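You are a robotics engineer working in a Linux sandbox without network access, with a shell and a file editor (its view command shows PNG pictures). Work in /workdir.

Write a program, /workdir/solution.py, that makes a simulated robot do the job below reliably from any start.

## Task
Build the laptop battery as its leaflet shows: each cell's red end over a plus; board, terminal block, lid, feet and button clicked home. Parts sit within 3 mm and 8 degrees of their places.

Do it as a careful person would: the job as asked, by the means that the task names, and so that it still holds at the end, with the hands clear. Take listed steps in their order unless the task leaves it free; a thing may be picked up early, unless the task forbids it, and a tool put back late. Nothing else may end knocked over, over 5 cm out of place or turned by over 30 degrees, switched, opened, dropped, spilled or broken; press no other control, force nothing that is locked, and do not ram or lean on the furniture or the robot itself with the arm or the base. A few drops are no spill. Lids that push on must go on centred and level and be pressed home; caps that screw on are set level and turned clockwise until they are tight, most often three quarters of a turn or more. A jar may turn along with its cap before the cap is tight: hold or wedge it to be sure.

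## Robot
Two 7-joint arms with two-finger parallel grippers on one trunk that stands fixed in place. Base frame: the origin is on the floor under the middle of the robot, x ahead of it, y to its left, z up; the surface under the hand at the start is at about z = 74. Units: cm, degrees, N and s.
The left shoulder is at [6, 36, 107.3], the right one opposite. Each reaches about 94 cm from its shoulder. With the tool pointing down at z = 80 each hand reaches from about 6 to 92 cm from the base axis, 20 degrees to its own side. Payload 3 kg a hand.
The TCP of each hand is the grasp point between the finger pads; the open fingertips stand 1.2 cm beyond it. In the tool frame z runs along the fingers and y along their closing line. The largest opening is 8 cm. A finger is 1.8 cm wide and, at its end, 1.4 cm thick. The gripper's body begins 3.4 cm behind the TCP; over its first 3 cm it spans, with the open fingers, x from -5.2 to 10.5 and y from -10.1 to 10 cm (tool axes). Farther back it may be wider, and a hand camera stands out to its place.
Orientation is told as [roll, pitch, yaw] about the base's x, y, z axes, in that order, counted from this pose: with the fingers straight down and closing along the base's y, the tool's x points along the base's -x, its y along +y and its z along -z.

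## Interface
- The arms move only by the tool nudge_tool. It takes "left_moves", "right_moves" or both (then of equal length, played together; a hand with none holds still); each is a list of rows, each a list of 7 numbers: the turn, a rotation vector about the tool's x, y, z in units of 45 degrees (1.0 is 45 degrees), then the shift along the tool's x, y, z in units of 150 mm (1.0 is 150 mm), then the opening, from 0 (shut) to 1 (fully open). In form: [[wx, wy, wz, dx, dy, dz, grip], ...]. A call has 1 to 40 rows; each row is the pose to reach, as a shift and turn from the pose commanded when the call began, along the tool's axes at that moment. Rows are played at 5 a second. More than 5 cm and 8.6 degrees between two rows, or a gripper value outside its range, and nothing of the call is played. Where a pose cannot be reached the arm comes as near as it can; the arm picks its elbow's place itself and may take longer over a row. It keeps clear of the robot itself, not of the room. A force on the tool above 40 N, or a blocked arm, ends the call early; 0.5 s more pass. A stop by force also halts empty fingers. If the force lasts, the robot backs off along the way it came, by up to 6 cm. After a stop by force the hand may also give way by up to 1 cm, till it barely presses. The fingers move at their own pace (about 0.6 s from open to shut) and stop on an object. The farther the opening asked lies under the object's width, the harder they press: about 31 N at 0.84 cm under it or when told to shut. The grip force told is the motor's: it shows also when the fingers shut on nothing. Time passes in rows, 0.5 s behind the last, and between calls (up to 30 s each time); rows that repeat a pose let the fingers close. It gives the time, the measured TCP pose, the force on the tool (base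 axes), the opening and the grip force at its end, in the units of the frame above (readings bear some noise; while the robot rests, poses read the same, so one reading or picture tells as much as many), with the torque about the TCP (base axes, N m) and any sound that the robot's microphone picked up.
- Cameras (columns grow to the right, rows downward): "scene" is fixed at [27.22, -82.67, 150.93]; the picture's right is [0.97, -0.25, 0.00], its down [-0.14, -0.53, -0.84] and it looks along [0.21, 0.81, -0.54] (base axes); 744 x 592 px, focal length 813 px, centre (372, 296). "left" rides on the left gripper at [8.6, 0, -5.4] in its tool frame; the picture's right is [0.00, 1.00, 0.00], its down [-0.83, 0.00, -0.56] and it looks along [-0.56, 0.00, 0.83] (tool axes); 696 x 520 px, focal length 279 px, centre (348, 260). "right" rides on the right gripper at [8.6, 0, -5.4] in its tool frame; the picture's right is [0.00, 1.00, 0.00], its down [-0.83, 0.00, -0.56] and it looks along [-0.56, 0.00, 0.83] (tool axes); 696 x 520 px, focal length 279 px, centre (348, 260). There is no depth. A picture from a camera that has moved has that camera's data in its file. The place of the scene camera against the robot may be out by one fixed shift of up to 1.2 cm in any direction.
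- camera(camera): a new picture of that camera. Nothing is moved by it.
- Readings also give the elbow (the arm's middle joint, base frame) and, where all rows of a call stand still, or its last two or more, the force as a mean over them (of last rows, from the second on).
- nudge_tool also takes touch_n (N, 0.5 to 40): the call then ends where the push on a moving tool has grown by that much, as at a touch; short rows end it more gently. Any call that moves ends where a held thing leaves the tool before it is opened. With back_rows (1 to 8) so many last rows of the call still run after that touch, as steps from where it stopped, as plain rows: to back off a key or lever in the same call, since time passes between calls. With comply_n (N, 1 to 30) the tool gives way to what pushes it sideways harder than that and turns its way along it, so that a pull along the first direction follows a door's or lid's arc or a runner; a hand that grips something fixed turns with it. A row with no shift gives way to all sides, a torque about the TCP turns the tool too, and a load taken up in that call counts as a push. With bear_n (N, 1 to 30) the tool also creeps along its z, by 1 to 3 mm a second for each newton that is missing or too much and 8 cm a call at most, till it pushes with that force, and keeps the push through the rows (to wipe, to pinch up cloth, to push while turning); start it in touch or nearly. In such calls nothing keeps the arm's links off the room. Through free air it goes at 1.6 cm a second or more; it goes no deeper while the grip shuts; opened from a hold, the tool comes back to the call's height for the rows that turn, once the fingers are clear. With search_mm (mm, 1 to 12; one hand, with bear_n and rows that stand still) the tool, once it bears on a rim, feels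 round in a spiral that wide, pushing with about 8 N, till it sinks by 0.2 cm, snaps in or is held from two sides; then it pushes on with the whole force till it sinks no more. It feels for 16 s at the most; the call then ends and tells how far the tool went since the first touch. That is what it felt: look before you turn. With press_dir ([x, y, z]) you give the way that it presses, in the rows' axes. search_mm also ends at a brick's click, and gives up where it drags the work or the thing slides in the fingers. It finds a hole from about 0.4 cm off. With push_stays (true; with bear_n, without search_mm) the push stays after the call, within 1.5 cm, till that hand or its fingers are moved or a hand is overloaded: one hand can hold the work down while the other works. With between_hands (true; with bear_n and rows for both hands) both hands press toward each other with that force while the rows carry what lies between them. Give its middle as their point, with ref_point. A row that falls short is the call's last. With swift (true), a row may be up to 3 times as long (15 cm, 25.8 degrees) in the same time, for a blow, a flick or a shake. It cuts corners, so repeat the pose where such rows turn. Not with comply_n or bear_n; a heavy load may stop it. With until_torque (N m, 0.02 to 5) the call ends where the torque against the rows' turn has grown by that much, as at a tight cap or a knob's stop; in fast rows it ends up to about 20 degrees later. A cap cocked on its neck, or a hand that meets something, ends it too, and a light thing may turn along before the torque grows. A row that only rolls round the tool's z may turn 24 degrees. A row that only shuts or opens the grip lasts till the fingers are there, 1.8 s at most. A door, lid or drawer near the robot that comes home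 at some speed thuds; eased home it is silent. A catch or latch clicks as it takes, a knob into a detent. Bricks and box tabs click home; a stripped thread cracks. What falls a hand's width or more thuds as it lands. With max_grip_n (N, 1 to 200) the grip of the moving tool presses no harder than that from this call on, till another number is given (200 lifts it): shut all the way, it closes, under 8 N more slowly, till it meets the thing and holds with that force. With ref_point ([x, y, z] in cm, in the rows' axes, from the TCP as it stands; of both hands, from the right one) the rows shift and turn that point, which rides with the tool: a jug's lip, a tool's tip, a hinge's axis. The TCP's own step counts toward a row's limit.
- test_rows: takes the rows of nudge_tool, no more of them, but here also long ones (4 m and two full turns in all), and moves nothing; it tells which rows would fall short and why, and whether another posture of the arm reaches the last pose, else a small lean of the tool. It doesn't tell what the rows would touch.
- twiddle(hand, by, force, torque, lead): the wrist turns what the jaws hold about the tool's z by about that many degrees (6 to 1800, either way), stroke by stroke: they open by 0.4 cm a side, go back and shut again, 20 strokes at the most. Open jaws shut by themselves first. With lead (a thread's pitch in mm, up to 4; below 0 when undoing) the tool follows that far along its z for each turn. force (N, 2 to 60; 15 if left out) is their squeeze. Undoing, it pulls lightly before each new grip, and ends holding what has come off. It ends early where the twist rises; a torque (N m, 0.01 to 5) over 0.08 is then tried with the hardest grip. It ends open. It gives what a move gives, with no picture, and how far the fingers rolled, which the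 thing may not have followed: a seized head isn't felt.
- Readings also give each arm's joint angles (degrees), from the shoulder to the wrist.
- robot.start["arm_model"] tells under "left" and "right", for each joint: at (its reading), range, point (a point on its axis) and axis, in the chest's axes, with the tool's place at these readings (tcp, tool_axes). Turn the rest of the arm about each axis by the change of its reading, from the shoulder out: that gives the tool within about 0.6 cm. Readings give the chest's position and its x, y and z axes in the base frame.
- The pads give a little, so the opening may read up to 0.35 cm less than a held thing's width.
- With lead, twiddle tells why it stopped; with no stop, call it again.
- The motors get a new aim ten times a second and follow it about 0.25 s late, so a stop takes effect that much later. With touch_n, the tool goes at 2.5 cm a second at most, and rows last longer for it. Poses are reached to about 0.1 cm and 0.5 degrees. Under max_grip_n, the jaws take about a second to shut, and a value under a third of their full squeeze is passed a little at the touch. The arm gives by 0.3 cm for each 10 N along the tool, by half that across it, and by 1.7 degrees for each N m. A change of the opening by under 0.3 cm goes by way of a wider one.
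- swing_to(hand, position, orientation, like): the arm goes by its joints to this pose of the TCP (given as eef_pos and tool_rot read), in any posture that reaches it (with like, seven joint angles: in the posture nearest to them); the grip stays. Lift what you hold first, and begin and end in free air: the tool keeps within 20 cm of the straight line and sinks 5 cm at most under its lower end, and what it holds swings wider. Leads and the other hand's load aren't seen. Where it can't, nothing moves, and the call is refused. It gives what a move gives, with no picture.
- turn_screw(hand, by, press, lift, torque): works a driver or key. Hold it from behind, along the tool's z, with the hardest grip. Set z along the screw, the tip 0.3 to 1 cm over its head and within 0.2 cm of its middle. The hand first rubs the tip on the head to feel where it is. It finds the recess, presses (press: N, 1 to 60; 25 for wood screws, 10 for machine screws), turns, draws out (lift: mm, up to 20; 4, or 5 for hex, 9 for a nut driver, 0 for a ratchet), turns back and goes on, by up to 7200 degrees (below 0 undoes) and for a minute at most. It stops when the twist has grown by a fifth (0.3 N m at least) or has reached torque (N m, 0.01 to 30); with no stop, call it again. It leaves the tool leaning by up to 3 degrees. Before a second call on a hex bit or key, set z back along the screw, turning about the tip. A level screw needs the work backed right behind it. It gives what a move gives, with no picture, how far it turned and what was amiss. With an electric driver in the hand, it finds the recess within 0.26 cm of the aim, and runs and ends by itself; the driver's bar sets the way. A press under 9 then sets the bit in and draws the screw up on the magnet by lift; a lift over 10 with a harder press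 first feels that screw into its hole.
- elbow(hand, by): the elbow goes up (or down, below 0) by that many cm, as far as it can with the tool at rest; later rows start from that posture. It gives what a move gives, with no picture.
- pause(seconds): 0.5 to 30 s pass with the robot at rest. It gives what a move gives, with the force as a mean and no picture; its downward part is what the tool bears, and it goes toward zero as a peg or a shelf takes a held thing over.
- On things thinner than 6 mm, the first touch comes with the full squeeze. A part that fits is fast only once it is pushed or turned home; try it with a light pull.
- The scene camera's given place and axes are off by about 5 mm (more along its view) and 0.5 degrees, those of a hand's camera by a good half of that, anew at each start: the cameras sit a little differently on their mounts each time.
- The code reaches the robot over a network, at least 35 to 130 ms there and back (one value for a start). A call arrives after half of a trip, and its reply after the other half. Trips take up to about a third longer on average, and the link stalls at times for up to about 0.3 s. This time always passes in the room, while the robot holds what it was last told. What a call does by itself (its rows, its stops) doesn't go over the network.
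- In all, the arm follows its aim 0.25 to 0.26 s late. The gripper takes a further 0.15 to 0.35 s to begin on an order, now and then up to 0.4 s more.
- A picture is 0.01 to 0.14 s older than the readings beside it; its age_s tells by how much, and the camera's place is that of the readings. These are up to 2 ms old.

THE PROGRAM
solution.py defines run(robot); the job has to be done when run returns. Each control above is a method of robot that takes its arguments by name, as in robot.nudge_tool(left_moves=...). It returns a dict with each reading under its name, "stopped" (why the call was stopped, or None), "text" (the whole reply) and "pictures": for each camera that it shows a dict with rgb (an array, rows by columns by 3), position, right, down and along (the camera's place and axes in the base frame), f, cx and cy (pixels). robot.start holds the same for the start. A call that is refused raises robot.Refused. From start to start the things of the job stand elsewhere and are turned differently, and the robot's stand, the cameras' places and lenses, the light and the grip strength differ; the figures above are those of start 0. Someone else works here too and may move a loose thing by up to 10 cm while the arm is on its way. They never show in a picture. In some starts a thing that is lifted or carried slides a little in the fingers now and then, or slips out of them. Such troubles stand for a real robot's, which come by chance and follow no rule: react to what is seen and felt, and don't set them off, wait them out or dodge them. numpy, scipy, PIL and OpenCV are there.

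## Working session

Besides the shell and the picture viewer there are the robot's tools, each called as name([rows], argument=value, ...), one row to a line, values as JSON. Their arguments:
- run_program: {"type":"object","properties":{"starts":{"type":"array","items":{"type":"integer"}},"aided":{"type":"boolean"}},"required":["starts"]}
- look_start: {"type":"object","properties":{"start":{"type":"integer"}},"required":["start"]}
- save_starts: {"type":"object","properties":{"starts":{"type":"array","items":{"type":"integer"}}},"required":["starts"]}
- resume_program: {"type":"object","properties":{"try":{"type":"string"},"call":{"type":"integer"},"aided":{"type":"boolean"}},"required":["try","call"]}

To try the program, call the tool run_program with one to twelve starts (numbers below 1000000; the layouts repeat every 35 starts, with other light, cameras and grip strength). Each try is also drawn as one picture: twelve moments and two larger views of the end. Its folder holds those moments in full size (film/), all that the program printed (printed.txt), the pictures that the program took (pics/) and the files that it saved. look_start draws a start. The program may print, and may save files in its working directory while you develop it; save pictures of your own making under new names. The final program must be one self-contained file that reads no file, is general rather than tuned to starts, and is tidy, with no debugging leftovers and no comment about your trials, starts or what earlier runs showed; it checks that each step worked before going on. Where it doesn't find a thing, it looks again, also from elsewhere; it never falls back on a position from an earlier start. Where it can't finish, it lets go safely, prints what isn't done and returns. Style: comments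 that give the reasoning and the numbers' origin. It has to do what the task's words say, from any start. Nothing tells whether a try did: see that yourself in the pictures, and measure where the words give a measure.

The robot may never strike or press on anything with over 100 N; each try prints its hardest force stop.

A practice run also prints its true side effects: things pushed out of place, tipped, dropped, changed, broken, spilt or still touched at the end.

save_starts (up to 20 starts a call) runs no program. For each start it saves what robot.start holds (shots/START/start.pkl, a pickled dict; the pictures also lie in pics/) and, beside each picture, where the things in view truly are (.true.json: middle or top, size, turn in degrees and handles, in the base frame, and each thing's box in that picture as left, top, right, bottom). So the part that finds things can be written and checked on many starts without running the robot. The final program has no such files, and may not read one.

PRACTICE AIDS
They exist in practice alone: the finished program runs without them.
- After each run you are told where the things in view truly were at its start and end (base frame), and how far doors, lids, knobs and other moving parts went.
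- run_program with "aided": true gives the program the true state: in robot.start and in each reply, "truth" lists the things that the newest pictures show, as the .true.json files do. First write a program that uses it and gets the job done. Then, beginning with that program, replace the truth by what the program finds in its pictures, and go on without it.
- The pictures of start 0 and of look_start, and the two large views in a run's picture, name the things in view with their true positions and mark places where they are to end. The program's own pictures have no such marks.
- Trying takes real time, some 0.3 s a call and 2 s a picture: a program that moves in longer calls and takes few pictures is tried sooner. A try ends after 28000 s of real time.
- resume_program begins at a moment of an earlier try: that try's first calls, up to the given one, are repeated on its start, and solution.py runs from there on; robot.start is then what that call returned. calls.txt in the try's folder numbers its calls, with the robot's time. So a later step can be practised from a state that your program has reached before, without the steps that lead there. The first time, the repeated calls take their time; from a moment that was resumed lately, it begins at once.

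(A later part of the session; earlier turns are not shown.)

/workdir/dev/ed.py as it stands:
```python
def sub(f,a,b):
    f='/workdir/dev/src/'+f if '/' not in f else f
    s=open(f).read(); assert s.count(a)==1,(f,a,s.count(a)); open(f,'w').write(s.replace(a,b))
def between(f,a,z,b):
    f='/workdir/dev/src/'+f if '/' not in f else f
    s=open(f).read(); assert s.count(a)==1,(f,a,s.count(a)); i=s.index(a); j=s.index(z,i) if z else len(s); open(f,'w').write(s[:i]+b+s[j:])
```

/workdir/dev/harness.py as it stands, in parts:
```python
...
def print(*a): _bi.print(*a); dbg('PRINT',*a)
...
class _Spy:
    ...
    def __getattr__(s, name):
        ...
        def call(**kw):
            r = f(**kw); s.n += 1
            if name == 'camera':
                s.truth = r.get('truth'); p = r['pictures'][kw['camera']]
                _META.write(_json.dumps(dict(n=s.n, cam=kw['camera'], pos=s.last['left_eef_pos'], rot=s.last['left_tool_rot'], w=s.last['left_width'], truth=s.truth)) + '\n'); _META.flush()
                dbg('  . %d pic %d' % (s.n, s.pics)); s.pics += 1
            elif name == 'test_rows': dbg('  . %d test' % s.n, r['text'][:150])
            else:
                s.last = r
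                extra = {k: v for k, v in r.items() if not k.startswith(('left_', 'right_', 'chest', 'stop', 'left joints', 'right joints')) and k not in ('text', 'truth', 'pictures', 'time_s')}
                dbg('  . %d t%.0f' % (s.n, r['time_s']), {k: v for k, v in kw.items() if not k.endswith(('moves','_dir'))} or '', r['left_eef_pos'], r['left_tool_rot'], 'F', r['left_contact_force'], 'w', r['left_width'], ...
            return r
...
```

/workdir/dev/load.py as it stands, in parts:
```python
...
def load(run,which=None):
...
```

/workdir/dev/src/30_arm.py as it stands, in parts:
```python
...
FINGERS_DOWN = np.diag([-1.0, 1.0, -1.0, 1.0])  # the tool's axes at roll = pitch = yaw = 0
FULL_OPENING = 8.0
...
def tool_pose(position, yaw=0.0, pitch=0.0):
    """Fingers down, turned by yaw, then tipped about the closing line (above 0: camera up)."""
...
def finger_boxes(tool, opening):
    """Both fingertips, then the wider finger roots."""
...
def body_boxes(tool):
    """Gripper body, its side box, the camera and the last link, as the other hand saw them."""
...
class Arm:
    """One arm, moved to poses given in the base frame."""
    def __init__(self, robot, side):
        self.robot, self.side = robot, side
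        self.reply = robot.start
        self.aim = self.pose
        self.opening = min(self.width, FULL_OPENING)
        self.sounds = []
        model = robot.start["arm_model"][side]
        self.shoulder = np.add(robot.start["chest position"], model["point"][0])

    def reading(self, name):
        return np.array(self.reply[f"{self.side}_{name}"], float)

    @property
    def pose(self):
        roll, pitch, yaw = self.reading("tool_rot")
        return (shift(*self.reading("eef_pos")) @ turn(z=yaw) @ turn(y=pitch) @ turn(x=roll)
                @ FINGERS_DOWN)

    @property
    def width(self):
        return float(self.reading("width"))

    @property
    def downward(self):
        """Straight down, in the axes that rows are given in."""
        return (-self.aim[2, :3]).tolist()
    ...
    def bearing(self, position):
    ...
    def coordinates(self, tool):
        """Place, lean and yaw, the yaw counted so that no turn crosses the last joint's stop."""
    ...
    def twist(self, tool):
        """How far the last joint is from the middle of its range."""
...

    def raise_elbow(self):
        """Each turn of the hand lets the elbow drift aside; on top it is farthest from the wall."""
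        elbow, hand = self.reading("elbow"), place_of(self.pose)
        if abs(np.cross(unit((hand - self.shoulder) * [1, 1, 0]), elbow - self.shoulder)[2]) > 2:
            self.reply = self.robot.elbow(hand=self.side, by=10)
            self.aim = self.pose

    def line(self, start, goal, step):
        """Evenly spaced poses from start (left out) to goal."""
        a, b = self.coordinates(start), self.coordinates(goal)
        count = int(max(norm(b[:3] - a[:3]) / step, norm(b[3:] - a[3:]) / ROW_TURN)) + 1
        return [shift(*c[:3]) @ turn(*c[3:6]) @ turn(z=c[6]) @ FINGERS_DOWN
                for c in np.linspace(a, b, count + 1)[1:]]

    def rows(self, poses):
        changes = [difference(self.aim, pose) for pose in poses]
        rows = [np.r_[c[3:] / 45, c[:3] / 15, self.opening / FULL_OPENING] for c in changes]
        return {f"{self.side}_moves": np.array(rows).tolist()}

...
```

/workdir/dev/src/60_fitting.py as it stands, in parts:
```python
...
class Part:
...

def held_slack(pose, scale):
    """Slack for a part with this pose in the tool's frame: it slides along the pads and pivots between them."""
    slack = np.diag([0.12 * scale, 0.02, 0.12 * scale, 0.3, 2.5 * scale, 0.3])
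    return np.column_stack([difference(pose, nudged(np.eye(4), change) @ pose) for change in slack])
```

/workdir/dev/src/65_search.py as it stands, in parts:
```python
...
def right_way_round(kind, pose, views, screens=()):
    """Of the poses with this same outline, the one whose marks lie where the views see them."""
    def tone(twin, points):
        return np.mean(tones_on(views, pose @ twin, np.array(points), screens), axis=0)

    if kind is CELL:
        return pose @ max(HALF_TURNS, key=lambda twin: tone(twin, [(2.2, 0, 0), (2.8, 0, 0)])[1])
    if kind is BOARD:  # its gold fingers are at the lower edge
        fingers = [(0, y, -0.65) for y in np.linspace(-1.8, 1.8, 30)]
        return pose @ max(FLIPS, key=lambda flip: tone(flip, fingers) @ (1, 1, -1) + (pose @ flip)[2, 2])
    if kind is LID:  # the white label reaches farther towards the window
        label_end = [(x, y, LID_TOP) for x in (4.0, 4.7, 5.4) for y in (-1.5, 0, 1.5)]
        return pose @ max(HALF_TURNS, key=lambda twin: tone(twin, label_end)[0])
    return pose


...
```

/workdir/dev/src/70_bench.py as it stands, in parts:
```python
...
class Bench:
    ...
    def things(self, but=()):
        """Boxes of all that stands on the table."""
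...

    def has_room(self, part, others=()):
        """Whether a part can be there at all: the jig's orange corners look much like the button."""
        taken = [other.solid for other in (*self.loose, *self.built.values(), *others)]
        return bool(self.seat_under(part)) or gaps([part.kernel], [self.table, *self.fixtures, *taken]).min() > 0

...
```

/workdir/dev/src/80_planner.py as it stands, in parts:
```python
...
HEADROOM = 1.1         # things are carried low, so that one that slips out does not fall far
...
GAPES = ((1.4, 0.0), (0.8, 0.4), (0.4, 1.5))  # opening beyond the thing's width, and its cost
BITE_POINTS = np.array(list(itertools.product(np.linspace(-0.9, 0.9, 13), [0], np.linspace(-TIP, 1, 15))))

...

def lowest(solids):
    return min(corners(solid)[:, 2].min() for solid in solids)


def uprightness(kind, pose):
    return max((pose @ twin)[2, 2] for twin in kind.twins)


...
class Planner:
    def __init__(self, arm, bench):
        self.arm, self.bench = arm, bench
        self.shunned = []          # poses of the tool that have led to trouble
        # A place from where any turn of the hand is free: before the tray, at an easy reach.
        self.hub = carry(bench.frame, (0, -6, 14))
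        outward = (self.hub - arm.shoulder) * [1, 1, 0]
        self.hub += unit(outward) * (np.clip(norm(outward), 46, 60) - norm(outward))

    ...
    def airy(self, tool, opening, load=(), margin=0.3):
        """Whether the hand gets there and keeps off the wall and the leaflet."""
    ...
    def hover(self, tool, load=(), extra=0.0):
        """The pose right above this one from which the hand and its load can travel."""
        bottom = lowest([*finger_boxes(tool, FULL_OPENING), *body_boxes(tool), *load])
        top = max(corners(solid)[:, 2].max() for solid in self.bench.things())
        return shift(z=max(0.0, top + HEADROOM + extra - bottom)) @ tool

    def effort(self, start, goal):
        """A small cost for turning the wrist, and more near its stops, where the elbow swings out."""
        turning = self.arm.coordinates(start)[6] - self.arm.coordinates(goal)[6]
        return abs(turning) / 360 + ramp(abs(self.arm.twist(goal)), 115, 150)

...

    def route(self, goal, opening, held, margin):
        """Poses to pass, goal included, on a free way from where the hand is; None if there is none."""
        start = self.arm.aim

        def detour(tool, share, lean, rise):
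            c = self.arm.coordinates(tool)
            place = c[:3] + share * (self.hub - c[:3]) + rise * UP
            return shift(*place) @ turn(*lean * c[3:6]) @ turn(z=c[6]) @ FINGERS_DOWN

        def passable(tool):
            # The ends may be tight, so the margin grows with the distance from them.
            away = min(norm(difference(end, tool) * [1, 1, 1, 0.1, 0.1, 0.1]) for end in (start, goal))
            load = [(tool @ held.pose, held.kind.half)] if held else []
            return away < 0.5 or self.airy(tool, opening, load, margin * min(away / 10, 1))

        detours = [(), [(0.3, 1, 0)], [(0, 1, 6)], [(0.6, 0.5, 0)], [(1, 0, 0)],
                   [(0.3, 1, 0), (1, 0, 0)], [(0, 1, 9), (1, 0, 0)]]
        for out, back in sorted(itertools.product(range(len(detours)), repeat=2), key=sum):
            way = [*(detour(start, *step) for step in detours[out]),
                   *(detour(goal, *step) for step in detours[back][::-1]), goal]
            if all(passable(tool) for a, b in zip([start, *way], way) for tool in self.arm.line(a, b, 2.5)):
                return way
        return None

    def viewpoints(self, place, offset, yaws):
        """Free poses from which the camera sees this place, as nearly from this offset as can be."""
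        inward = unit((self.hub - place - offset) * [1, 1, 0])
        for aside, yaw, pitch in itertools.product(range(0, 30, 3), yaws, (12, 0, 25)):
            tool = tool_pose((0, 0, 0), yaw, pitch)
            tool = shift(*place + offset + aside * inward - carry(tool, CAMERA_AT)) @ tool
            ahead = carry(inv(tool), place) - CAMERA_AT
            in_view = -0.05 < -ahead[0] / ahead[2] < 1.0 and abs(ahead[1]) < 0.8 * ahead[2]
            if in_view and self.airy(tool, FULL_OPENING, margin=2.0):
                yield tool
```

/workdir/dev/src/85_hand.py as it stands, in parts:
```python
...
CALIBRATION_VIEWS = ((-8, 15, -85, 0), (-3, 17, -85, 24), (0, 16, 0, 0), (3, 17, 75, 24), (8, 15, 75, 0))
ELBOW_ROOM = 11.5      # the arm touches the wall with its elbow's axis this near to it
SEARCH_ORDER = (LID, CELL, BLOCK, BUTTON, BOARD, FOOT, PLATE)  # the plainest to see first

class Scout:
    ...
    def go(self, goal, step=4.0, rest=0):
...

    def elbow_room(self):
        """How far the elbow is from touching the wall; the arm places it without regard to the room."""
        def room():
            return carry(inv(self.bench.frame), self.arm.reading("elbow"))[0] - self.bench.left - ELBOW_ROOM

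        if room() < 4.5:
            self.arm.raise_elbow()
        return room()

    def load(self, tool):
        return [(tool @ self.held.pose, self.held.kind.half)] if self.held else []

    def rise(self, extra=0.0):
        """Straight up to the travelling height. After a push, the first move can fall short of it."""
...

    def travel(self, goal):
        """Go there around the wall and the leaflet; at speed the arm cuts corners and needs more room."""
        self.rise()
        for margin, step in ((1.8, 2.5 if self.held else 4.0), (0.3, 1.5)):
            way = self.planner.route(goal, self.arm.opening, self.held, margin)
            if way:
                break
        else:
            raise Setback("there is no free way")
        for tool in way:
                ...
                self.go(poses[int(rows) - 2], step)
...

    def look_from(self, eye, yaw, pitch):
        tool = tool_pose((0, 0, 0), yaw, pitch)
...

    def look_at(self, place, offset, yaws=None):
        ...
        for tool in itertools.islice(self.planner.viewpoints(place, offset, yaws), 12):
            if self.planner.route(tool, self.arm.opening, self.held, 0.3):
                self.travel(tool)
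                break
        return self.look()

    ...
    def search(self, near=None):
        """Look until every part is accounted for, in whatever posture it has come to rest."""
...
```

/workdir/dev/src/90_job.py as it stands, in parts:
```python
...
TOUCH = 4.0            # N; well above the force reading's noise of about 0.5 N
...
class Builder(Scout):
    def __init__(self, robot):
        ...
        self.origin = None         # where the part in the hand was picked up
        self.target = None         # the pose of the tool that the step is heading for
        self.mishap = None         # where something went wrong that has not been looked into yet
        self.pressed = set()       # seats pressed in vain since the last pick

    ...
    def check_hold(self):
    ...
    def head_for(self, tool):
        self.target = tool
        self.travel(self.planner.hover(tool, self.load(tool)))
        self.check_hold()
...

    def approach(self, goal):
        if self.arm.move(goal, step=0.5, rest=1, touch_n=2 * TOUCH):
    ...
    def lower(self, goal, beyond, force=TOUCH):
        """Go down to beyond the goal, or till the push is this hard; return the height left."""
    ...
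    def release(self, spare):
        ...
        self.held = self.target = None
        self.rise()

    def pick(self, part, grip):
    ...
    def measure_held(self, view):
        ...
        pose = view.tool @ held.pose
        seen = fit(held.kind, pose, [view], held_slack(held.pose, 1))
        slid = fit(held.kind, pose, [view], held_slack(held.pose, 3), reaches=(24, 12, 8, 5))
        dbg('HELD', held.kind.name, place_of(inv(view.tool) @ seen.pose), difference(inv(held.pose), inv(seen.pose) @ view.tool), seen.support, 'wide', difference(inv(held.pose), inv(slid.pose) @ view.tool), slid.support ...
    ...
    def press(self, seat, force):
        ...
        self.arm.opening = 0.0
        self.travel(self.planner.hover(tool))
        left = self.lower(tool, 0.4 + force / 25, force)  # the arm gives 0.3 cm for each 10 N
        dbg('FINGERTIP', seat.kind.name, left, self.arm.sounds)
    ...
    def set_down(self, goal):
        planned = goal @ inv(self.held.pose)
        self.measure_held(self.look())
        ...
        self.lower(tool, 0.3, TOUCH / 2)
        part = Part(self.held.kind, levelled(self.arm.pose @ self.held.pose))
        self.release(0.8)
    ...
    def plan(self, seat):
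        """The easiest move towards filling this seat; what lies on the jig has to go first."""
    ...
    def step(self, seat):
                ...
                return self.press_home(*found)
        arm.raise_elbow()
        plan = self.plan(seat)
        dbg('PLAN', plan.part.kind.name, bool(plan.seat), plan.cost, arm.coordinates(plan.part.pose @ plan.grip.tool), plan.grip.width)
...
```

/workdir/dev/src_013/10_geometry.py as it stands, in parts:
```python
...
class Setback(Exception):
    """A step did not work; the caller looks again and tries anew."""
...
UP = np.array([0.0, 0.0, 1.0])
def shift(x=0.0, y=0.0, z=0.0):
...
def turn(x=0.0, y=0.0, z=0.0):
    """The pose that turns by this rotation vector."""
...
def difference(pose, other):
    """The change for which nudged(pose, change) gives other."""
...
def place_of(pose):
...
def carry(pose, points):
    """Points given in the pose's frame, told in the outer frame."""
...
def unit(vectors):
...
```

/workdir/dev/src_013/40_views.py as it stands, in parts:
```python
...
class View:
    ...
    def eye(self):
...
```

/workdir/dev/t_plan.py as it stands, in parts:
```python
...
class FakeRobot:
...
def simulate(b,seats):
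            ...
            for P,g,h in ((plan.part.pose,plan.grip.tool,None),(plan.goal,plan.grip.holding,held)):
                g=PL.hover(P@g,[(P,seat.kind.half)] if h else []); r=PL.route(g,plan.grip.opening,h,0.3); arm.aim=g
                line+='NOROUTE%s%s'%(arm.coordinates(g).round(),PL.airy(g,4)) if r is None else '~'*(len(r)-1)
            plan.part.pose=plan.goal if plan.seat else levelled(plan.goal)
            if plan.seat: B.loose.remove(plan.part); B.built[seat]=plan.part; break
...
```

```bash
cd /workdir && grep -h 'THERE cell False 1' runs/015_start5/log.txt | head -14 | cut -c1-120; for s in 8 21; do grep -B3 -m1 'forearm' runs/015_start$s/log.txt | cut -c1-200; python -c "
import numpy as np; print(np.load('runs/015_start$s/cal.npz')['tray'][:3,3])"; done; grep -B4 -m1 'out of reach)' runs/015_start5/log.txt | cut -c1-200
```

```text
THERE cell False 1 0.3 [ 0.   -0.03  0.05 -0.    0.05  0.  ] 0.75 0.94 False
THERE cell False 1 0.3 [ 0.05  0.02  0.01  0.    0.1  -0.27] 0.79 0.82 True
THERE cell False 1 0.3 [ 0.02 -0.    0.02 -0.    0.13 -0.2 ] 0.82 0.93 True
THERE cell False 1 1.0 [ 0.14 -0.03  0.18 -0.   -0.2   0.25] 0.73 0.92 True
THERE cell False 1 0.3 [-0.01  0.01  0.01 -0.   -0.06 -0.18] 0.78 0.97 False
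THERE cell False 1 0.3 [ 0.02  0.07 -0.01 -0.    0.04  0.09] 0.8 0.84 True
THERE cell False 1 0.3 [-0.02  0.01  0.01  0.    0.09 -0.15] 0.81 0.86 True
THERE cell False 1 0.3 [ 0.01  0.01  0.03  0.    0.28 -0.1 ] 0.8 0.97 False
THERE cell False 1 0.3 [-0.01  0.01  0.01  0.    0.    0.07] 0.8 0.86 True
THERE cell False 1 0.3 [ 0.05  0.04  0.03 -0.    0.02 -0.21] 0.77 0.93 True
THERE cell False 1 1.0 [-0.05  0.02  0.09  0.   -0.38 -0.3 ] 0.6 0.94 True
THERE cell False 1 0.3 [-0.02 -0.03  0.03  0.    0.32 -0.03] 0.8 0.93 False
THERE cell False 1 0.3 [-0.02 -0.03  0.05  0.   -0.08  0.13] 0.79 0.87 False
THERE cell False 1 0.3 [-0.   -0.04  0.02  0.    0.09 -0.07] 0.78 0.86 True
  . 348 t539  [50.55, 17.77, 79.25] [0.1, 0.1, -89.8] F [0.4, -0.1, -0.8] w 0.02 q [-2, 23, 21, 139, -24, 21, -50] e 34   
  . 349 t540 {'hand': 'left', 'by': 10} [50.54, 17.76, 79.25] [0.1, 0.1, -89.8] F [-0.2, 0.1, -0.9] w 0.02 q [-2, 24, 21, 139, -24, 21, -50] e 34  {'left hand out of reach, approached as far as the ar
PLAN cell False 0.0 [  68.53   44.4    75.76   -0.03    0.04    0.   -147.73] 1.8
  . 350 t544  [63.01, 35.79, 79.44] [-0.1, -0.1, -130.7] F [0.3, 0.0, -0.1] w 3.2 q [-25, 34, 24, 121, -26, 31, -113] e 43 in row 8 (left hand): the arm was blocked (forearm on something outside); the
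[48.7146827  15.5504106  74.00834189]
  . 119 t172 {'touch_n': 4.0} [66.81, 24.74, 76.03] [-0.1, -16.5, -25.2] F [0.1, 0.4, 0.5] w 5.96 q [3, 40, 7, 120, 5, 5, -22] e 33   | plate [ 0.9 -0.   1.3] tilt 109
  . 120 t174  [66.8, 24.75, 76.0] [-0.1, -16.5, -25.1] F [-0.1, 0.1, -1.5] w 5.07 q [3, 40, 7, 120, 5, 5, -22] e 33   | plate [ 0.8 -0.   1.3] tilt 108
  . 121 t176  [66.69, 24.8, 80.1] [-0.1, -16.5, -25.1] F [-0.3, -1.2, -0.4] w 5.07 q [3, 34, 7, 122, 5, 8, -21] e 33   | plate [0.8 0.  1.3] tilt 108
  . 122 t178  [61.56, 29.45, 80.02] [-4.9, -16.9, -70.0] F [0.7, 0.6, 0.0] w 5.07 q [-28, 33, 31, 126, 3, 24, -75] e 43 in row 8 (left hand): the arm was blocked (forearm on something outside); the co
[73.70706996 15.55154141 74.0042125 ]
EXAMINED cell [43.27  2.87 74.84] 0.77 [43.29  2.86 74.88] [-0.  0.  1.] 0.77
  . 416 t633 {'hand': 'left', 'by': 10} [42.06, 6.71, 85.51] [-0.1, 11.9, -167.9] F [0.4, 0.5, 0.8] w 7.97 q [-96, -12, 137, 149, -7, 16, -119] e 24  {'left hand out of reach, approached as far as the
PLAN cell True 3.58 [  43.77    2.33   75.85  -13.35  -12.08    0.   -227.86] 1.8
  . 417 t636  [43.4, 3.36, 81.08] [0.9, 14.7, 147.7] F [0.1, -0.3, 0.4] w 3.23 q [-113, -22, 163, 142, 48, 3, -208] e 19  {'left hand out of reach, approached as far as the arm can': 'row 7 (row 7: jo
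PRINT Looking again, as the hand did not arrive (out of reach).
```

```bash
cd /workdir && python - <<'E'
exec(open('dev/ed.py').read())
sub('65_search.py','[(2.2, 0, 0), (2.8, 0, 0)]','[(2.5, 0, 0.8), (2.9, 0, 0.8)]')
E
cat > dev/t_ik.py <<'E'
__name__='x'
exec(open('dev/t_plan.py').read()); import re
np.set_printoptions(suppress=True,linewidth=200)
R=FakeRobot(2); arm=Arm(R,'left'); m=R.start['arm_model']['left']
PT=np.array(m['point'],float)+R.start['chest position']; AX=unit(np.array(m['axis'],float)); AT=np.array(m['at']); RNG=np.array(m['range'])
T0=arm.pose
def fk(q):
    T=np.eye(4); P=[];A=[]
    for p,a,d in zip(PT,AX,q-AT):
        P.append(carry(T,p)); A.append(T[:3,:3]@a); T=T@shift(*p)@turn(*a*d)@shift(*-p)
    return T@T0,np.array(P),np.array(A)
def jac(T,P,A): return np.r_[np.cross(A,place_of(T)-P).T/100,A.T]
def err(T,G): return np.r_[(place_of(G)-place_of(T))/100,Rotation.from_matrix(G[:3,:3]@T[:3,:3].T).as_rotvec()]
def calls(pat):
  for run in sorted(glob.glob(pat)):
    last=None
    for l in open(run+'/log.txt'):
        k=re.search(r'^  \. (\d+) t(\d+).*?(\[[^]]*\]) (\[[^]]*\]) F .* q (\[[^]]*\]) e (-?\d+)',l)
        if k:
            r,p,y=eval(k[4]); cur=(np.array(eval(k[5]),float),shift(*eval(k[3]))@turn(z=y)@turn(y=p)@turn(x=r)@FINGERS_DOWN,int(k[2]),int(k[6]))
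            if last and "'by'" not in l: yield last,cur,run[-8:]+':'+k[1]
            last=cur
def follow(q,poses,w=np.ones(7)):
    q=q.copy()
    for G in poses:
        for _ in range(2):
            T,P,A=fk(q); J=jac(T,P,A)*w; q+=np.degrees(w*(J.T@np.linalg.solve(J@J.T+1e-5*np.eye(6),err(T,G))))
    return q
if len(sys.argv)>1:
  D=[]
  for (q0,Ta,t0,e0),(q1,Tb,t1,e1),tag in list(calls('runs/01[35]_*'))[::5]:
    q=follow(q0,arm.line(Ta,Tb,3)); T,P,A=fk(q); n=np.linalg.svd(jac(T,P,A))[2][-1]; 
    ey=lambda q: fk(q)[1][3,1]
    n*=np.sign(ey(q+n)-ey(q))
    D.append(np.r_[norm(q1-q0),ey(q1)-ey(q0),ey(q1)-ey(q),(q1-q)@n,t1-t0,q1,n*10,ey(q1)-e1])
  D=np.array(D); np.save('out/ik.npy',D)
  for lo,hi in((0,3),(3,15),(15,50),(50,100),(100,400)):
    s=D[(D[:,0]>=lo)&(D[:,0]<hi)]; print(lo,len(s),'elbow move sd %.1f resid sd %.1f mean %.1f max %.1f min %.1f'%(s[:,1].std(),s[:,2].std(),s[:,2].mean(),s[:,2].max(),s[:,2].min()))
  print(D[np.argsort(-abs(D[:,2]))[:10],:12].round(0))
E
OMP_NUM_THREADS=1 python dev/t_ik.py 1
```

```text
0 412 elbow move sd 0.2 resid sd 0.1 mean 0.0 max 0.4 min -0.3
3 263 elbow move sd 1.1 resid sd 0.2 mean 0.0 max 0.5 min -0.7
15 149 elbow move sd 4.4 resid sd 0.3 mean -0.0 max 0.6 min -2.6
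50 85 elbow move sd 5.0 resid sd 0.6 mean -0.1 max 0.7 min -3.5
100 37 elbow move sd 6.4 resid sd 0.9 mean -0.2 max 0.4 min -5.4
[[ 137.   -0.   -5.  -50.    5. -103.  -29.  145.  129.   30.   34. -158.]
 [  97.    6.   -4.  -23.    4. -141.  -30.  135.  123.   29.   28. -165.]
 [  98.   -8.   -3.  -23.    3. -109.  -32.  151.  123.   18.   49. -198.]
 [  29.    1.   -3.  -16.    5. -136.  -41.  132.  128.   24.   30.  -97.]
 [  63.   -6.   -2.  -32.    2. -106.  -37.  164.  120.   40.    8. -204.]
 [  45.    6.   -2.  -11.    2. -143.  -30.  141.  123.   13.   30. -117.]
 [  17.   -3.   -1.   -8.    3. -124.  -25.  143.  157.   80.   15.  -68.]
 [ 118.   -8.   -1.   -9.    5. -124.  -59.  120.  118.   58.   42.    4.]
 [  69.    9.   -1.   -6.    2.  -28.   33.   31.  126.    3.   24.  -75.]
 [   8.   -2.   -1.   -6.    3.  -99.  -36.  147.  132.   48.   25. -162.]]
```

```bash
cd /workdir && python - <<'E'
exec(open('dev/ed.py').read())
f='30_arm.py'
sub(f,'''        self.shoulder = np.add(robot.start["chest position"], model["point"][0])
''','''        self.hinges = np.add(robot.start["chest position"], model["point"])
        self.axes, self.ranges = unit(np.array(model["axis"], float)), np.array(model["range"])
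        self.first_joints, self.first_pose = self.joints, self.pose
        self.shoulder = self.hinges[0]
''')
sub(f,'''    @property
    def width''','''    @property
    def joints(self):
        return self.reading("joint angles")

    @property
    def width''')
between(f,'    def raise_elbow','    def line(','''    def chain(self, joints):
        """The tool's pose and each joint's place and axis, at these joint angles."""
        pose, hinges, axes = np.eye(4), [], []
        for hinge, axis, change in zip(self.hinges, self.axes, joints - self.first_joints):
            hinges.append(carry(pose, hinge))
            axes.append(pose[:3, :3] @ axis)
            pose = pose @ shift(*hinge) @ turn(*axis * change) @ shift(*-hinge)
        return pose @ self.first_pose, np.array(hinges), np.array(axes)

    def towards(self, joints, tool, free=1.0):
        """The joints after a short move to this pose: the robot turns them as little as it can."""
        pose, hinges, axes = self.chain(joints)
        miss = difference(pose, tool).reshape(2, 3) @ pose[:3, :3].T
        slope = np.c_[np.radians(np.cross(axes, place_of(pose) - hinges)), axes].T * free
        return joints + slope.T @ np.linalg.solve(slope @ slope.T + 1e-4 * np.eye(6), miss.ravel())

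    def posture(self, tool, swivel):
        """Joint angles for a pose with the fingers down; a swivel below 0 swings the elbow inward."""
        joints = np.array([-self.bearing(place_of(tool)), 20, 0, 130, 0, 30, self.twist(tool) - 45])
        for share in np.clip(np.linspace(-0.5, 1.3, 19), 0, 1):
            joints[2] = share * swivel
            joints = self.towards(joints, tool, free=np.arange(7) != 2)
        return joints

    def take_posture(self, joints):
        self.reply = self.robot.swing_to(hand=self.side, position=self.reading("eef_pos").tolist(),
                                         orientation=self.reading("tool_rot").tolist(), like=joints.tolist())
        self.aim = self.pose

''')
f='80_planner.py'
sub(f,'(0, -6, 14))','(0, -6, 17))')
sub(f,'BITE_POINTS = np','''ELBOW_ROOM = 13.8      # the elbow stands out 12.6 from its middle, whose place is foreseen within 0.7
SWIVELS = (-20, -45, -65, -80, 0, 25)
BITE_POINTS = np''')
between(f,'    def route(','    def viewpoints','''    def ways(self, start, goal, held):
        """(poses to pass, step) for ways on which the hand and its load are free, roomy ones first."""
        def detour(tool, share, lean, rise):
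            c = self.arm.coordinates(tool)
            place = c[:3] + share * (self.hub - c[:3]) + rise * UP
            return shift(*place) @ turn(*lean * c[3:6]) @ turn(z=c[6]) @ FINGERS_DOWN

        def passable(tool, margin):
            # The ends may be tight, so the margin grows with the distance from them.
            away = min(norm(difference(end, tool) * [1, 1, 1, 0.1, 0.1, 0.1]) for end in (start, goal))
            load = [(tool @ held.pose, held.kind.half)] if held else []
            return away < 0.5 or self.airy(tool, self.arm.opening, load, margin * min(away / 10, 1))

        detours = [(), [(0.3, 1, 0)], [(0, 1, 6)], [(0.6, 0.5, 0)], [(1, 0, 0)],
                   [(0.3, 1, 0), (1, 0, 0)], [(0, 1, 9), (1, 0, 0)]]
        # At speed the arm cuts corners and needs more room.
        for margin, step in ((1.8, 2.5 if held else 4.0), (0.3, 1.5)):
            for out, back in sorted(itertools.product(range(len(detours)), repeat=2), key=sum):
                way = [start, *(detour(start, *stop) for stop in detours[out]),
                       *(detour(goal, *stop) for stop in detours[back][::-1]), goal]
                if all(passable(tool, margin) for tool in self.arm.path(way)):
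                    yield way, step

    def followable(self, joints, way):
        """Whether the arm follows this way with its joints in range and its links off the wall."""
        def room(joints):
            _, hinges, _ = self.arm.chain(joints)
            elbow, wrist = carry(inv(self.bench.frame), hinges[3:5])[:, 0] - self.bench.left
            low, high = self.arm.ranges.T
            # Past a swivel of 100 degrees the shoulder is about to flip over.
            angle = min(*(joints - low), *(high - joints), 100 - abs(joints[2]))
            return min(elbow - ELBOW_ROOM, wrist - 7.5, (angle - 4) / 20)

        least = min(room(joints) - 0.3, 0.0)
        for tool in self.arm.path(way):
            joints = self.arm.towards(joints, tool)
            if room(joints) < least:
                return False
        return True

    def route(self, start, postures, goal, landing, held):
        """(posture to start in, poses to pass, step) to a goal from which the hand can go on to land."""
        for way, step in itertools.islice(self.ways(start, goal, held), 6):
            for joints in postures:
                if self.followable(joints, [*way, landing]):
                    return joints, way[1:], step
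        return None

''')
sub('30_arm.py','''    def rows(self''','''    def path(self, way):
        """Poses close enough together to check a way by."""
        return (tool for a, b in zip(way, way[1:]) for tool in self.line(a, b, 2.5))

    def rows(self''')
f='85_hand.py'
sub(f,'''ELBOW_ROOM = 11.5      # the arm touches the wall with its elbow's axis this near to it
''','')
between(f,'    def elbow_room','    def load(','')
between(f,'    def travel(','    def look_from','''    def legs(self, goal, landing):
        """The route there; or, if the elbow would swing into the wall, two with a new posture between."""
        arm, planner = self.arm, self.planner
        direct = planner.route(arm.aim, [arm.joints], goal, landing, self.held)
        if direct:
            return [direct]
        now, then = (arm.coordinates(tool)[6] for tool in (arm.aim, goal))
        for yaw in (now, (now + then) / 2):
            hub = tool_pose(planner.hub, yaw)
            onward = planner.route(hub, [arm.posture(hub, swivel) for swivel in SWIVELS], goal, landing, self.held)
            inward = onward and planner.route(arm.aim, [arm.joints], hub, hub, self.held)
            if inward:
                return [inward, onward]
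        return []

    def travel(self, goal, landing=None):
        """Go there around the wall and the leaflet; return whether there was a way."""
        self.rise()
        legs = self.legs(goal, goal if landing is None else landing)
        for index, (joints, way, step) in enumerate(legs):
            if index:
                self.arm.take_posture(joints)
            for tool in way:
                self.go(tool, step, rest=2 if tool is goal else 0)
        return bool(legs)

''')
sub(f,'''            if self.planner.route(tool, self.arm.opening, self.held, 0.3):
                self.travel(tool)
                break''','''            if self.travel(tool):
                break''')
f='90_job.py'
between(f,'        self.travel(self.planner.hover(tool, self.load(tool)))','    def approach','''        if not self.travel(self.planner.hover(tool, self.load(tool)), tool):
            raise Setback("there is no free way")
        self.check_hold()

''')
sub(f,'''        self.travel(self.planner.hover(tool))
''','''        self.head_for(tool)
''')
sub(f,'''        self.rise()
        return left''','''        self.target = None
        self.rise()
        return left''')
sub(f,'        arm.raise_elbow()\n','')
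sub('dev/harness.py',"if not k.endswith(('moves','_dir'))}","if not k.endswith(('moves','_dir','tion'))}")
sub('dev/harness.py',"{k: v for k, v in kw.items() if","{k: np.round(v).tolist() if k == 'like' else v for k, v in kw.items() if")
between('dev/t_plan.py','                g=PL.hover','            plan.part.pose=plan.goal if',"""                t=P@g; g=PL.hover(t,[(P,seat.kind.half)] if h else []); b.held=h; arm.opening=plan.grip.opening; L=b.legs(g,t)
                line+='NOROUTE%s%s'%(arm.coordinates(g).round(),PL.airy(g,4)) if not L else '~'*(len(L[-1][1])-1)+('S%.0f'%L[1][0][2] if len(L)>1 else '')
                for q,way,_ in L:
                    for x in arm.path([arm.aim,*way]): q=arm.towards(q,x)
                    arm.aim=way[-1]; arm.reply['left_joint angles']=q
""")
E
./mk
(OMP_NUM_THREADS=1 python dev/t_plan.py 0 > out/g0.txt 2>&1 & OMP_NUM_THREADS=1 python dev/t_plan.py 1 > out/g1.txt 2>&1; wait); cat out/g0.txt out/g1.txt | sed -E 's/R\([^)]*\)/R/g; s/[0-9]+\.[0-9]//g' | cut -c1-200
```

```text
0  pl pl pl pl ce ce ce ce: ce: ce:R~~ bo bl li fo fo bu 3s
2  pl pl pl pl ce ceS-20 ce:R ce:R ce:R ce:R~~~ bo bl li: fo fo bu: 6s
4  pl pl pl pl ce ce:~ ce:~ ce: ce:R ce:R bo bl li: fo fo bu 3s
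6  pl pl pl pl ce ce:S-20 ce:R ce:R ce:R ce:R~~~~ bo bl li: fo fo: bu: 4s
8  pl pl: pl: pl:RS- ce ce ce: ce: ce:R ce:R~ bo bl:R li:~ fo fo bu 3s
10  pl pl pl pl:S-20 ce ce~ ce: ce:R ce:R ce:R~~~ bo bl li: fo fo bu 8s
12  pl pl pl pl:RRS- ce ce: ce: ce:R ce:R ce:R bo bl li: fo fo bu 4s
17  pl pl pl pl:R ce ce ceS-20 ce: ce:R ce:R bo bl:R li fo fo bu: 2s
25  pl pl pl:~ pl:RS-20R ce ce ce: ce: ce:R ce:R bo bl li: fo fo bu 3s
1  pl pl pl pl ce~S-20 ce: ce: ce:R ce:R ce:R bo bl li:~ fo fo bu: 7s
3  pl pl pl: pl:R ce ce ce ce:R ce:R ce:R bo bl li: fo fo bu 3s
5  pl pl pl pl: ce ce ce: ce: ce:R ce:R bo bl li: fo fo bu: 3s
7  pl pl pl pl:RS- ce ce ce ce~~~ ce ce:R bo bl li: fo fo bu 3s
9  pl pl pl pl ceS-20 ce ce ce: ce:R ce:R bo bl li: fo fo bu 2s
11  pl pl pl pl ce ce ce ce: ce:R ce:R bo bl li: fo: fo: bu 2s
13  pl pl pl pl: ce ce: ce: ce:R ce:R ce:R bo bl li: fo fo bu 6s
21  pl pl~~ pl pl:RR ceS-20 ce ce ce: ce: ce:R bo bl li:RDRAG[ 0. 12.]R fo fo bu: 4s
31  pl pl pl: pl:RR ce ce ce: ce: ce:R ce:R bo bl li fo fo bu 2s
```

```bash
cd /workdir && ./lg 015 21 123 346 135 | grep -E 'PLAN|PRINT|EXAM|HELD|T2.0|w 0\.0' | head -44; for s in 5 8; do grep -B3 'not seen in its' runs/015_start$s/log.txt | cut -c1-150 | grep -v pic; done
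```

```text
HELD contact plate [ 0.79 -0.01  1.32] [-0.06  0.    0.01 -0.13 -0.81  0.1 ] 0.59 wide [-0.31 -0.01  0.22 -0.14 -7.65  0.07] 0.65
  . 127 t186 T2.0 [66.86 24.72 75.99] [0.0 -17.2 -25.1] F [-0.2 0.6 -0.6] w 5.07 TOUCH| plate [0.8 0.  1.3] tilt 107
EXAMINED contact plate [66.52 24.87 74.49] 0.0 [66.44 24.94 74.5 ] [ 0.88 -0.41 -0.23] 0.56
PLAN contact plate False 4.39 [ 66.43  24.93  75.87   1.78   2.58  -0.   -24.8 ] 5.2
PRINT Looking again as the fingers met something beside the contact plate.
PLAN contact plate False 3.96 [ 66.62  24.81  75.91   7.32  16.44  -0.   -24.  ] 5.2
  . 164 t233  [66.49 24.88 75.97] [-0.2 17.5 -22.3] F [-0.2 -0.4 0.5] w 0.0   | plate [-0.5  0.   1.7] tilt 90
PRINT Looking again as the contact plate is not in the fingers.
  . 165 t235  [66.48 24.97 82.66] [-0.2 17.5 -22.3] F [0.1 0.2 0.2] w 0.0   
EXAMINED contact plate [66.46 24.92 74.28] 0.6 [66.41 24.93 74.25] [ 0.92 -0.39  0.  ] 0.58
PLAN contact plate False 6.36 [ 66.78  24.78  75.72   9.71  22.96  -0.   -23.05] 5.2
HELD contact plate [-0.31 -0.01  1.49] [ 0.09  0.01 -0.03 -0.   -1.88 -0.14] 0.49 wide [ 0.19  0.02  0.05  0.16 -8.08 -0.18] 0.62
  . 191 t274 T2.0 [56.78 -13.49 75.68] [0.2 23.0 7.0] F [0.1 0.1 0.1] w 5.12 TOUCH| plate [-0.2  0.   1.4] tilt 88
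EXAMINED contact plate [ 56.48 -13.53  74.18] 0.0 [ 56.34 -13.41  74.28] [0.99 0.12 0.  ] 0.59
PLAN contact plate False 5.28 [ 55.49 -13.51  75.6    3.58 -30.87   0.     6.66] 5.2
HELD contact plate [0.27 0.   1.34] [-0.14 -0.    0.1   0.14 -5.84 -0.09] 0.84 wide [-0.38  0.    0.22  0.17 -6.16 -0.12] 0.75
  . 213 t308 T2.0 [62.99 3.85 75.95] [-0.1 49.5 -143.1] F [-0.4 0.3 0.0] w 5.11 TOUCH| plate [0.  0.  1.5] tilt 169
EXAMINED contact plate [63.95  4.57 75.28] 0.0 [64.68  5.08 74.26] [0.8  0.59 0.  ] 0.58
PLAN contact plate False 6.78 [ 64.     4.57  75.58  18.42 -24.98   0.    36.42] 5.2
HELD contact plate [ 0.15 -0.    1.4 ] [-0.09 -0.    0.14 -0.19 -6.06  0.12] 0.73 wide [-0.28  0.    0.22 -0.21 -6.33  0.14] 0.8
  . 237 t347 T2.0 [62.99 3.78 75.98] [0.0 49.4 -143.8] F [0.1 -1.0 0.7] w 5.1 TOUCH| plate [-0.   0.   1.5] tilt 11
EXAMINED contact plate [63.93  4.47 75.18] 0.0 [64.56  4.9  74.26] [0.81 0.59 0.  ] 0.63
PLAN contact plate False 5.68 [ 63.87   4.4   75.58  18.36 -25.03   0.    36.26] 5.2
PRINT Looking again as the contact plate is no longer where it was.
EXAMINED terminal block [59.6  -4.78 74.5 ] 0.82 [59.62 -4.79 74.52] [0.79 0.61 0.  ] 0.73
EXAMINED contact plate [63.94  0.08 74.24] 0.65 [63.93  0.06 74.25] [0.82 0.58 0.  ] 0.59
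PLAN contact plate False 5.28 [ 63.24  -0.43  75.57  17.97 -25.33   0.    35.37] 5.2
HELD contact plate [0.14 0.02 1.45] [-0.06 -0.01  0.06  0.28 -6.14 -0.17] 0.8 wide [-0.07 -0.    0.08  0.25 -6.24 -0.17] 0.78
  . 288 t414 T2.0 [63.02 3.84 75.98] [-0.2 49.6 -144.7] F [-0.3 0.0 0.3] w 5.09 TOUCH| plate [-0.  -0.   1.5] tilt 170
EXAMINED contact plate [64.    4.52 75.14] 0.0 [64.81  5.08 74.24] [ 0.82  0.57 -0.  ] 0.63
PLAN contact plate False 0.0 [ 64.81   5.08  75.28  -0.02  -0.02   0.   -54.92] 1.86
HELD contact plate [-0.12 -0.04  1.01] [ 0.05  0.04  0.03 -0.1   0.55  0.2 ] 0.57 wide [ 0.44 -0.   -0.36  0.13  3.27  0.11] 0.56
  . 311 t446 T2.0 [56.47 -13.25 75.26] [0.1 0.3 -55.1] F [0.1 0.4 -0.2] w 1.79 TOUCH| plate [-0.1 -0.   1. ] tilt 91
EXAMINED contact plate [ 56.5  -13.37  74.25] 0.0 [ 56.53 -13.29  74.22] [0.82 0.57 0.  ] 0.56
PLAN contact plate False 5.28 [ 55.84 -13.77  75.55  17.67 -25.48   0.    34.81] 5.2
HELD contact plate [ 0.16 -0.    1.59] [ 0.01 -0.    0.02 -0.19 -6.72  0.1 ] 0.79 wide [-0.33  0.    0.24 -0.18 -7.12  0.09] 0.68
  . 334 t487 T2.0 [62.9 3.8 76.0] [0.2 49.0 -145.4] F [0.2 0.0 1.2] w 5.09 TOUCH| plate [ 0.  -0.   1.6] tilt 10
EXAMINED contact plate [63.98  4.54 75.08] 0.0 [64.66  5.   74.22] [0.82 0.57 0.  ] 0.64
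PRINT Not built in: contact plate cell cell cell cell cell cell board terminal block lid foot foot button.
     truth battery cell [60.4 17.6 76. ] uvz [-2.05  1.7   2.05] yaw -90.0 tilt 11 tool [ 0.01 -0.07  3.28] held 
THERE cell False 1 1.0 [ 0.01 -0.06  0.14 -0.    0.88 -0.01] 0.78 0.81 False
PRINT Looking again, as the cell is not seen in its place.
     truth battery cell [47.1 17.7 76. ] uvz [-2.15 -1.62  1.99] yaw -90.0 tilt 0 tool [-2.87  0.12  2.9 ] held 
     truth contact plate [48.7 21.3 76. ] uvz [-5.75 -0.03  1.99] yaw -90.0 tilt 0 tool [0.51 1.73 4.12] held 
THERE cell False 1 1.0 [ 0.07  0.02  0.04 -0.   -0.59 -0.11] 0.64 0.95 False
PRINT Looking again, as the cell is not seen in its place.
```

```bash
cd /workdir && cat > dev/moves.py <<'E'
# true moves of things that were not near the hand between two pictures
import json,sys,glob,numpy as np
for run in sorted(glob.glob(f'/workdir/runs/{sys.argv[1]}_start'+(sys.argv[2] if len(sys.argv)>2 else '*'))):
    last={}
    for l in open(run+'/views.jsonl'):
        m=json.loads(l)
        for t in m['truth'] or []:
            n=t['name'].split()[-1]
            if n in('cell','plate','foot'): continue
            c=np.array(t['centre']); near=np.linalg.norm((c-m['pos'])[:2])<(8 if n=='lid' else 3)
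            if n in last and not near and not last[n][2] and (np.linalg.norm(c-last[n][0])>0.35): print(run[-8:],n,'between',last[n][1],m['n'],last[n][0],c,t['tilt'])
            last[n]=(c,m['n'],near)
E
python dev/moves.py 015; ./lg 015 21 232 237 120 | grep '^  \.'
python - <<'E'
exec(open('dev/ed.py').read())
f='80_planner.py'
sub(f,'''            return away < 0.5 or self.airy(tool, self.arm.opening, load, margin * min(away / 10, 1))
''','''            return away < 0.5 or (self.airy(tool, self.arm.opening, load, margin * min(away / 10, 1))
                                  and underside(tool, load) > top + HEADROOM / 3)
''')
sub(f,'''        detours = [(), [''','''        top = self.bench.top()
        detours = [(), [''')
between(f,'        bottom = lowest([*finger','\n    def effort','''        return shift(z=max(0.0, self.bench.top() + HEADROOM + extra - underside(tool, load))) @ tool
''')
sub(f,'''def uprightness''','''def underside(tool, load):
    return lowest([*finger_boxes(tool, FULL_OPENING), *body_boxes(tool), *load])


def uprightness''')
between(f,'def lowest(','def underside','''def lowest(solids):
    return min(middle[2, 3] - abs(middle[2, :3]) @ half for middle, half in solids)


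''')
sub('70_bench.py','''    def has_room(''','''    def top(self):
        """The height of the tallest of them."""
        return max(middle[2, 3] + abs(middle[2, :3]) @ half for middle, half in self.things())

    def has_room(''')
between('90_job.py','        planned = goal @','        part = Part(self.held.kind, levelled','''        self.lower(goal @ inv(self.held.pose), 0.3, TOUCH / 2)
''')
sub('60_fitting.py','''def held_slack(pose, scale):''','def held_slack(pose, slide, pivot):')
sub('60_fitting.py','[0.12 * scale, 0.02, 0.12 * scale, 0.3, 2.5 * scale, 0.3]','[slide, 0.02, slide, 0.3, pivot, 0.3]')
sub('90_job.py','held_slack(held.pose, 1)','held_slack(held.pose, 0.12, 1.5)')
sub('90_job.py','held_slack(held.pose, 3)','held_slack(held.pose, 0.36, 7.5)')
E
./mk
```

```text
_start21 block between 204 211 [58.6 -5.7 75.2] [59.7 -4.8 74.5] 90
  . 232 t337  [64.09 4.68 79.63] [0.4 -30.2 36.0] F [-0.6 0.1 0.5] w 5.1   | plate [-0.  -0.   1.4] tilt 90
  . 233 t341  [63.24 3.98 79.97] [41.1 28.2 -81.8] F [0.0 -0.6 -0.2] w 5.1   | plate [-0.  -0.   1.4] tilt 43
  . 234 t343  [63.01 3.8 80.02] [0.3 55.4 -143.3] F [-0.7 -0.5 -0.9] w 5.1   | plate [-0.1 -0.   1.5] tilt 5
  . 236 t346 T8.0 [63.02 3.78 76.52] [0.0 49.4 -143.7] F [0.1 0.7 -1.2] w 5.1   | plate [-0.1  0.   1.5] tilt 11
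  . 237 t347 T2.0 [62.99 3.78 75.98] [0.0 49.4 -143.8] F [0.1 -1.0 0.7] w 5.1 TOUCH| plate [-0.   0.   1.5] tilt 11
```

```bash
cd /workdir && ls && wc -l dev/src/*.py dev/harness.py
```

```text
dev
lg
mk
out
pics
runs
shots
solution.py
start0
   116 dev/src/10_geometry.py
   174 dev/src/20_kinds.py
   215 dev/src/30_arm.py
   128 dev/src/40_views.py
    87 dev/src/50_tray.py
   140 dev/src/60_fitting.py
   134 dev/src/65_search.py
   223 dev/src/70_bench.py
   347 dev/src/80_planner.py
   172 dev/src/85_hand.py
   287 dev/src/90_job.py
    55 dev/harness.py
  2078 total
```

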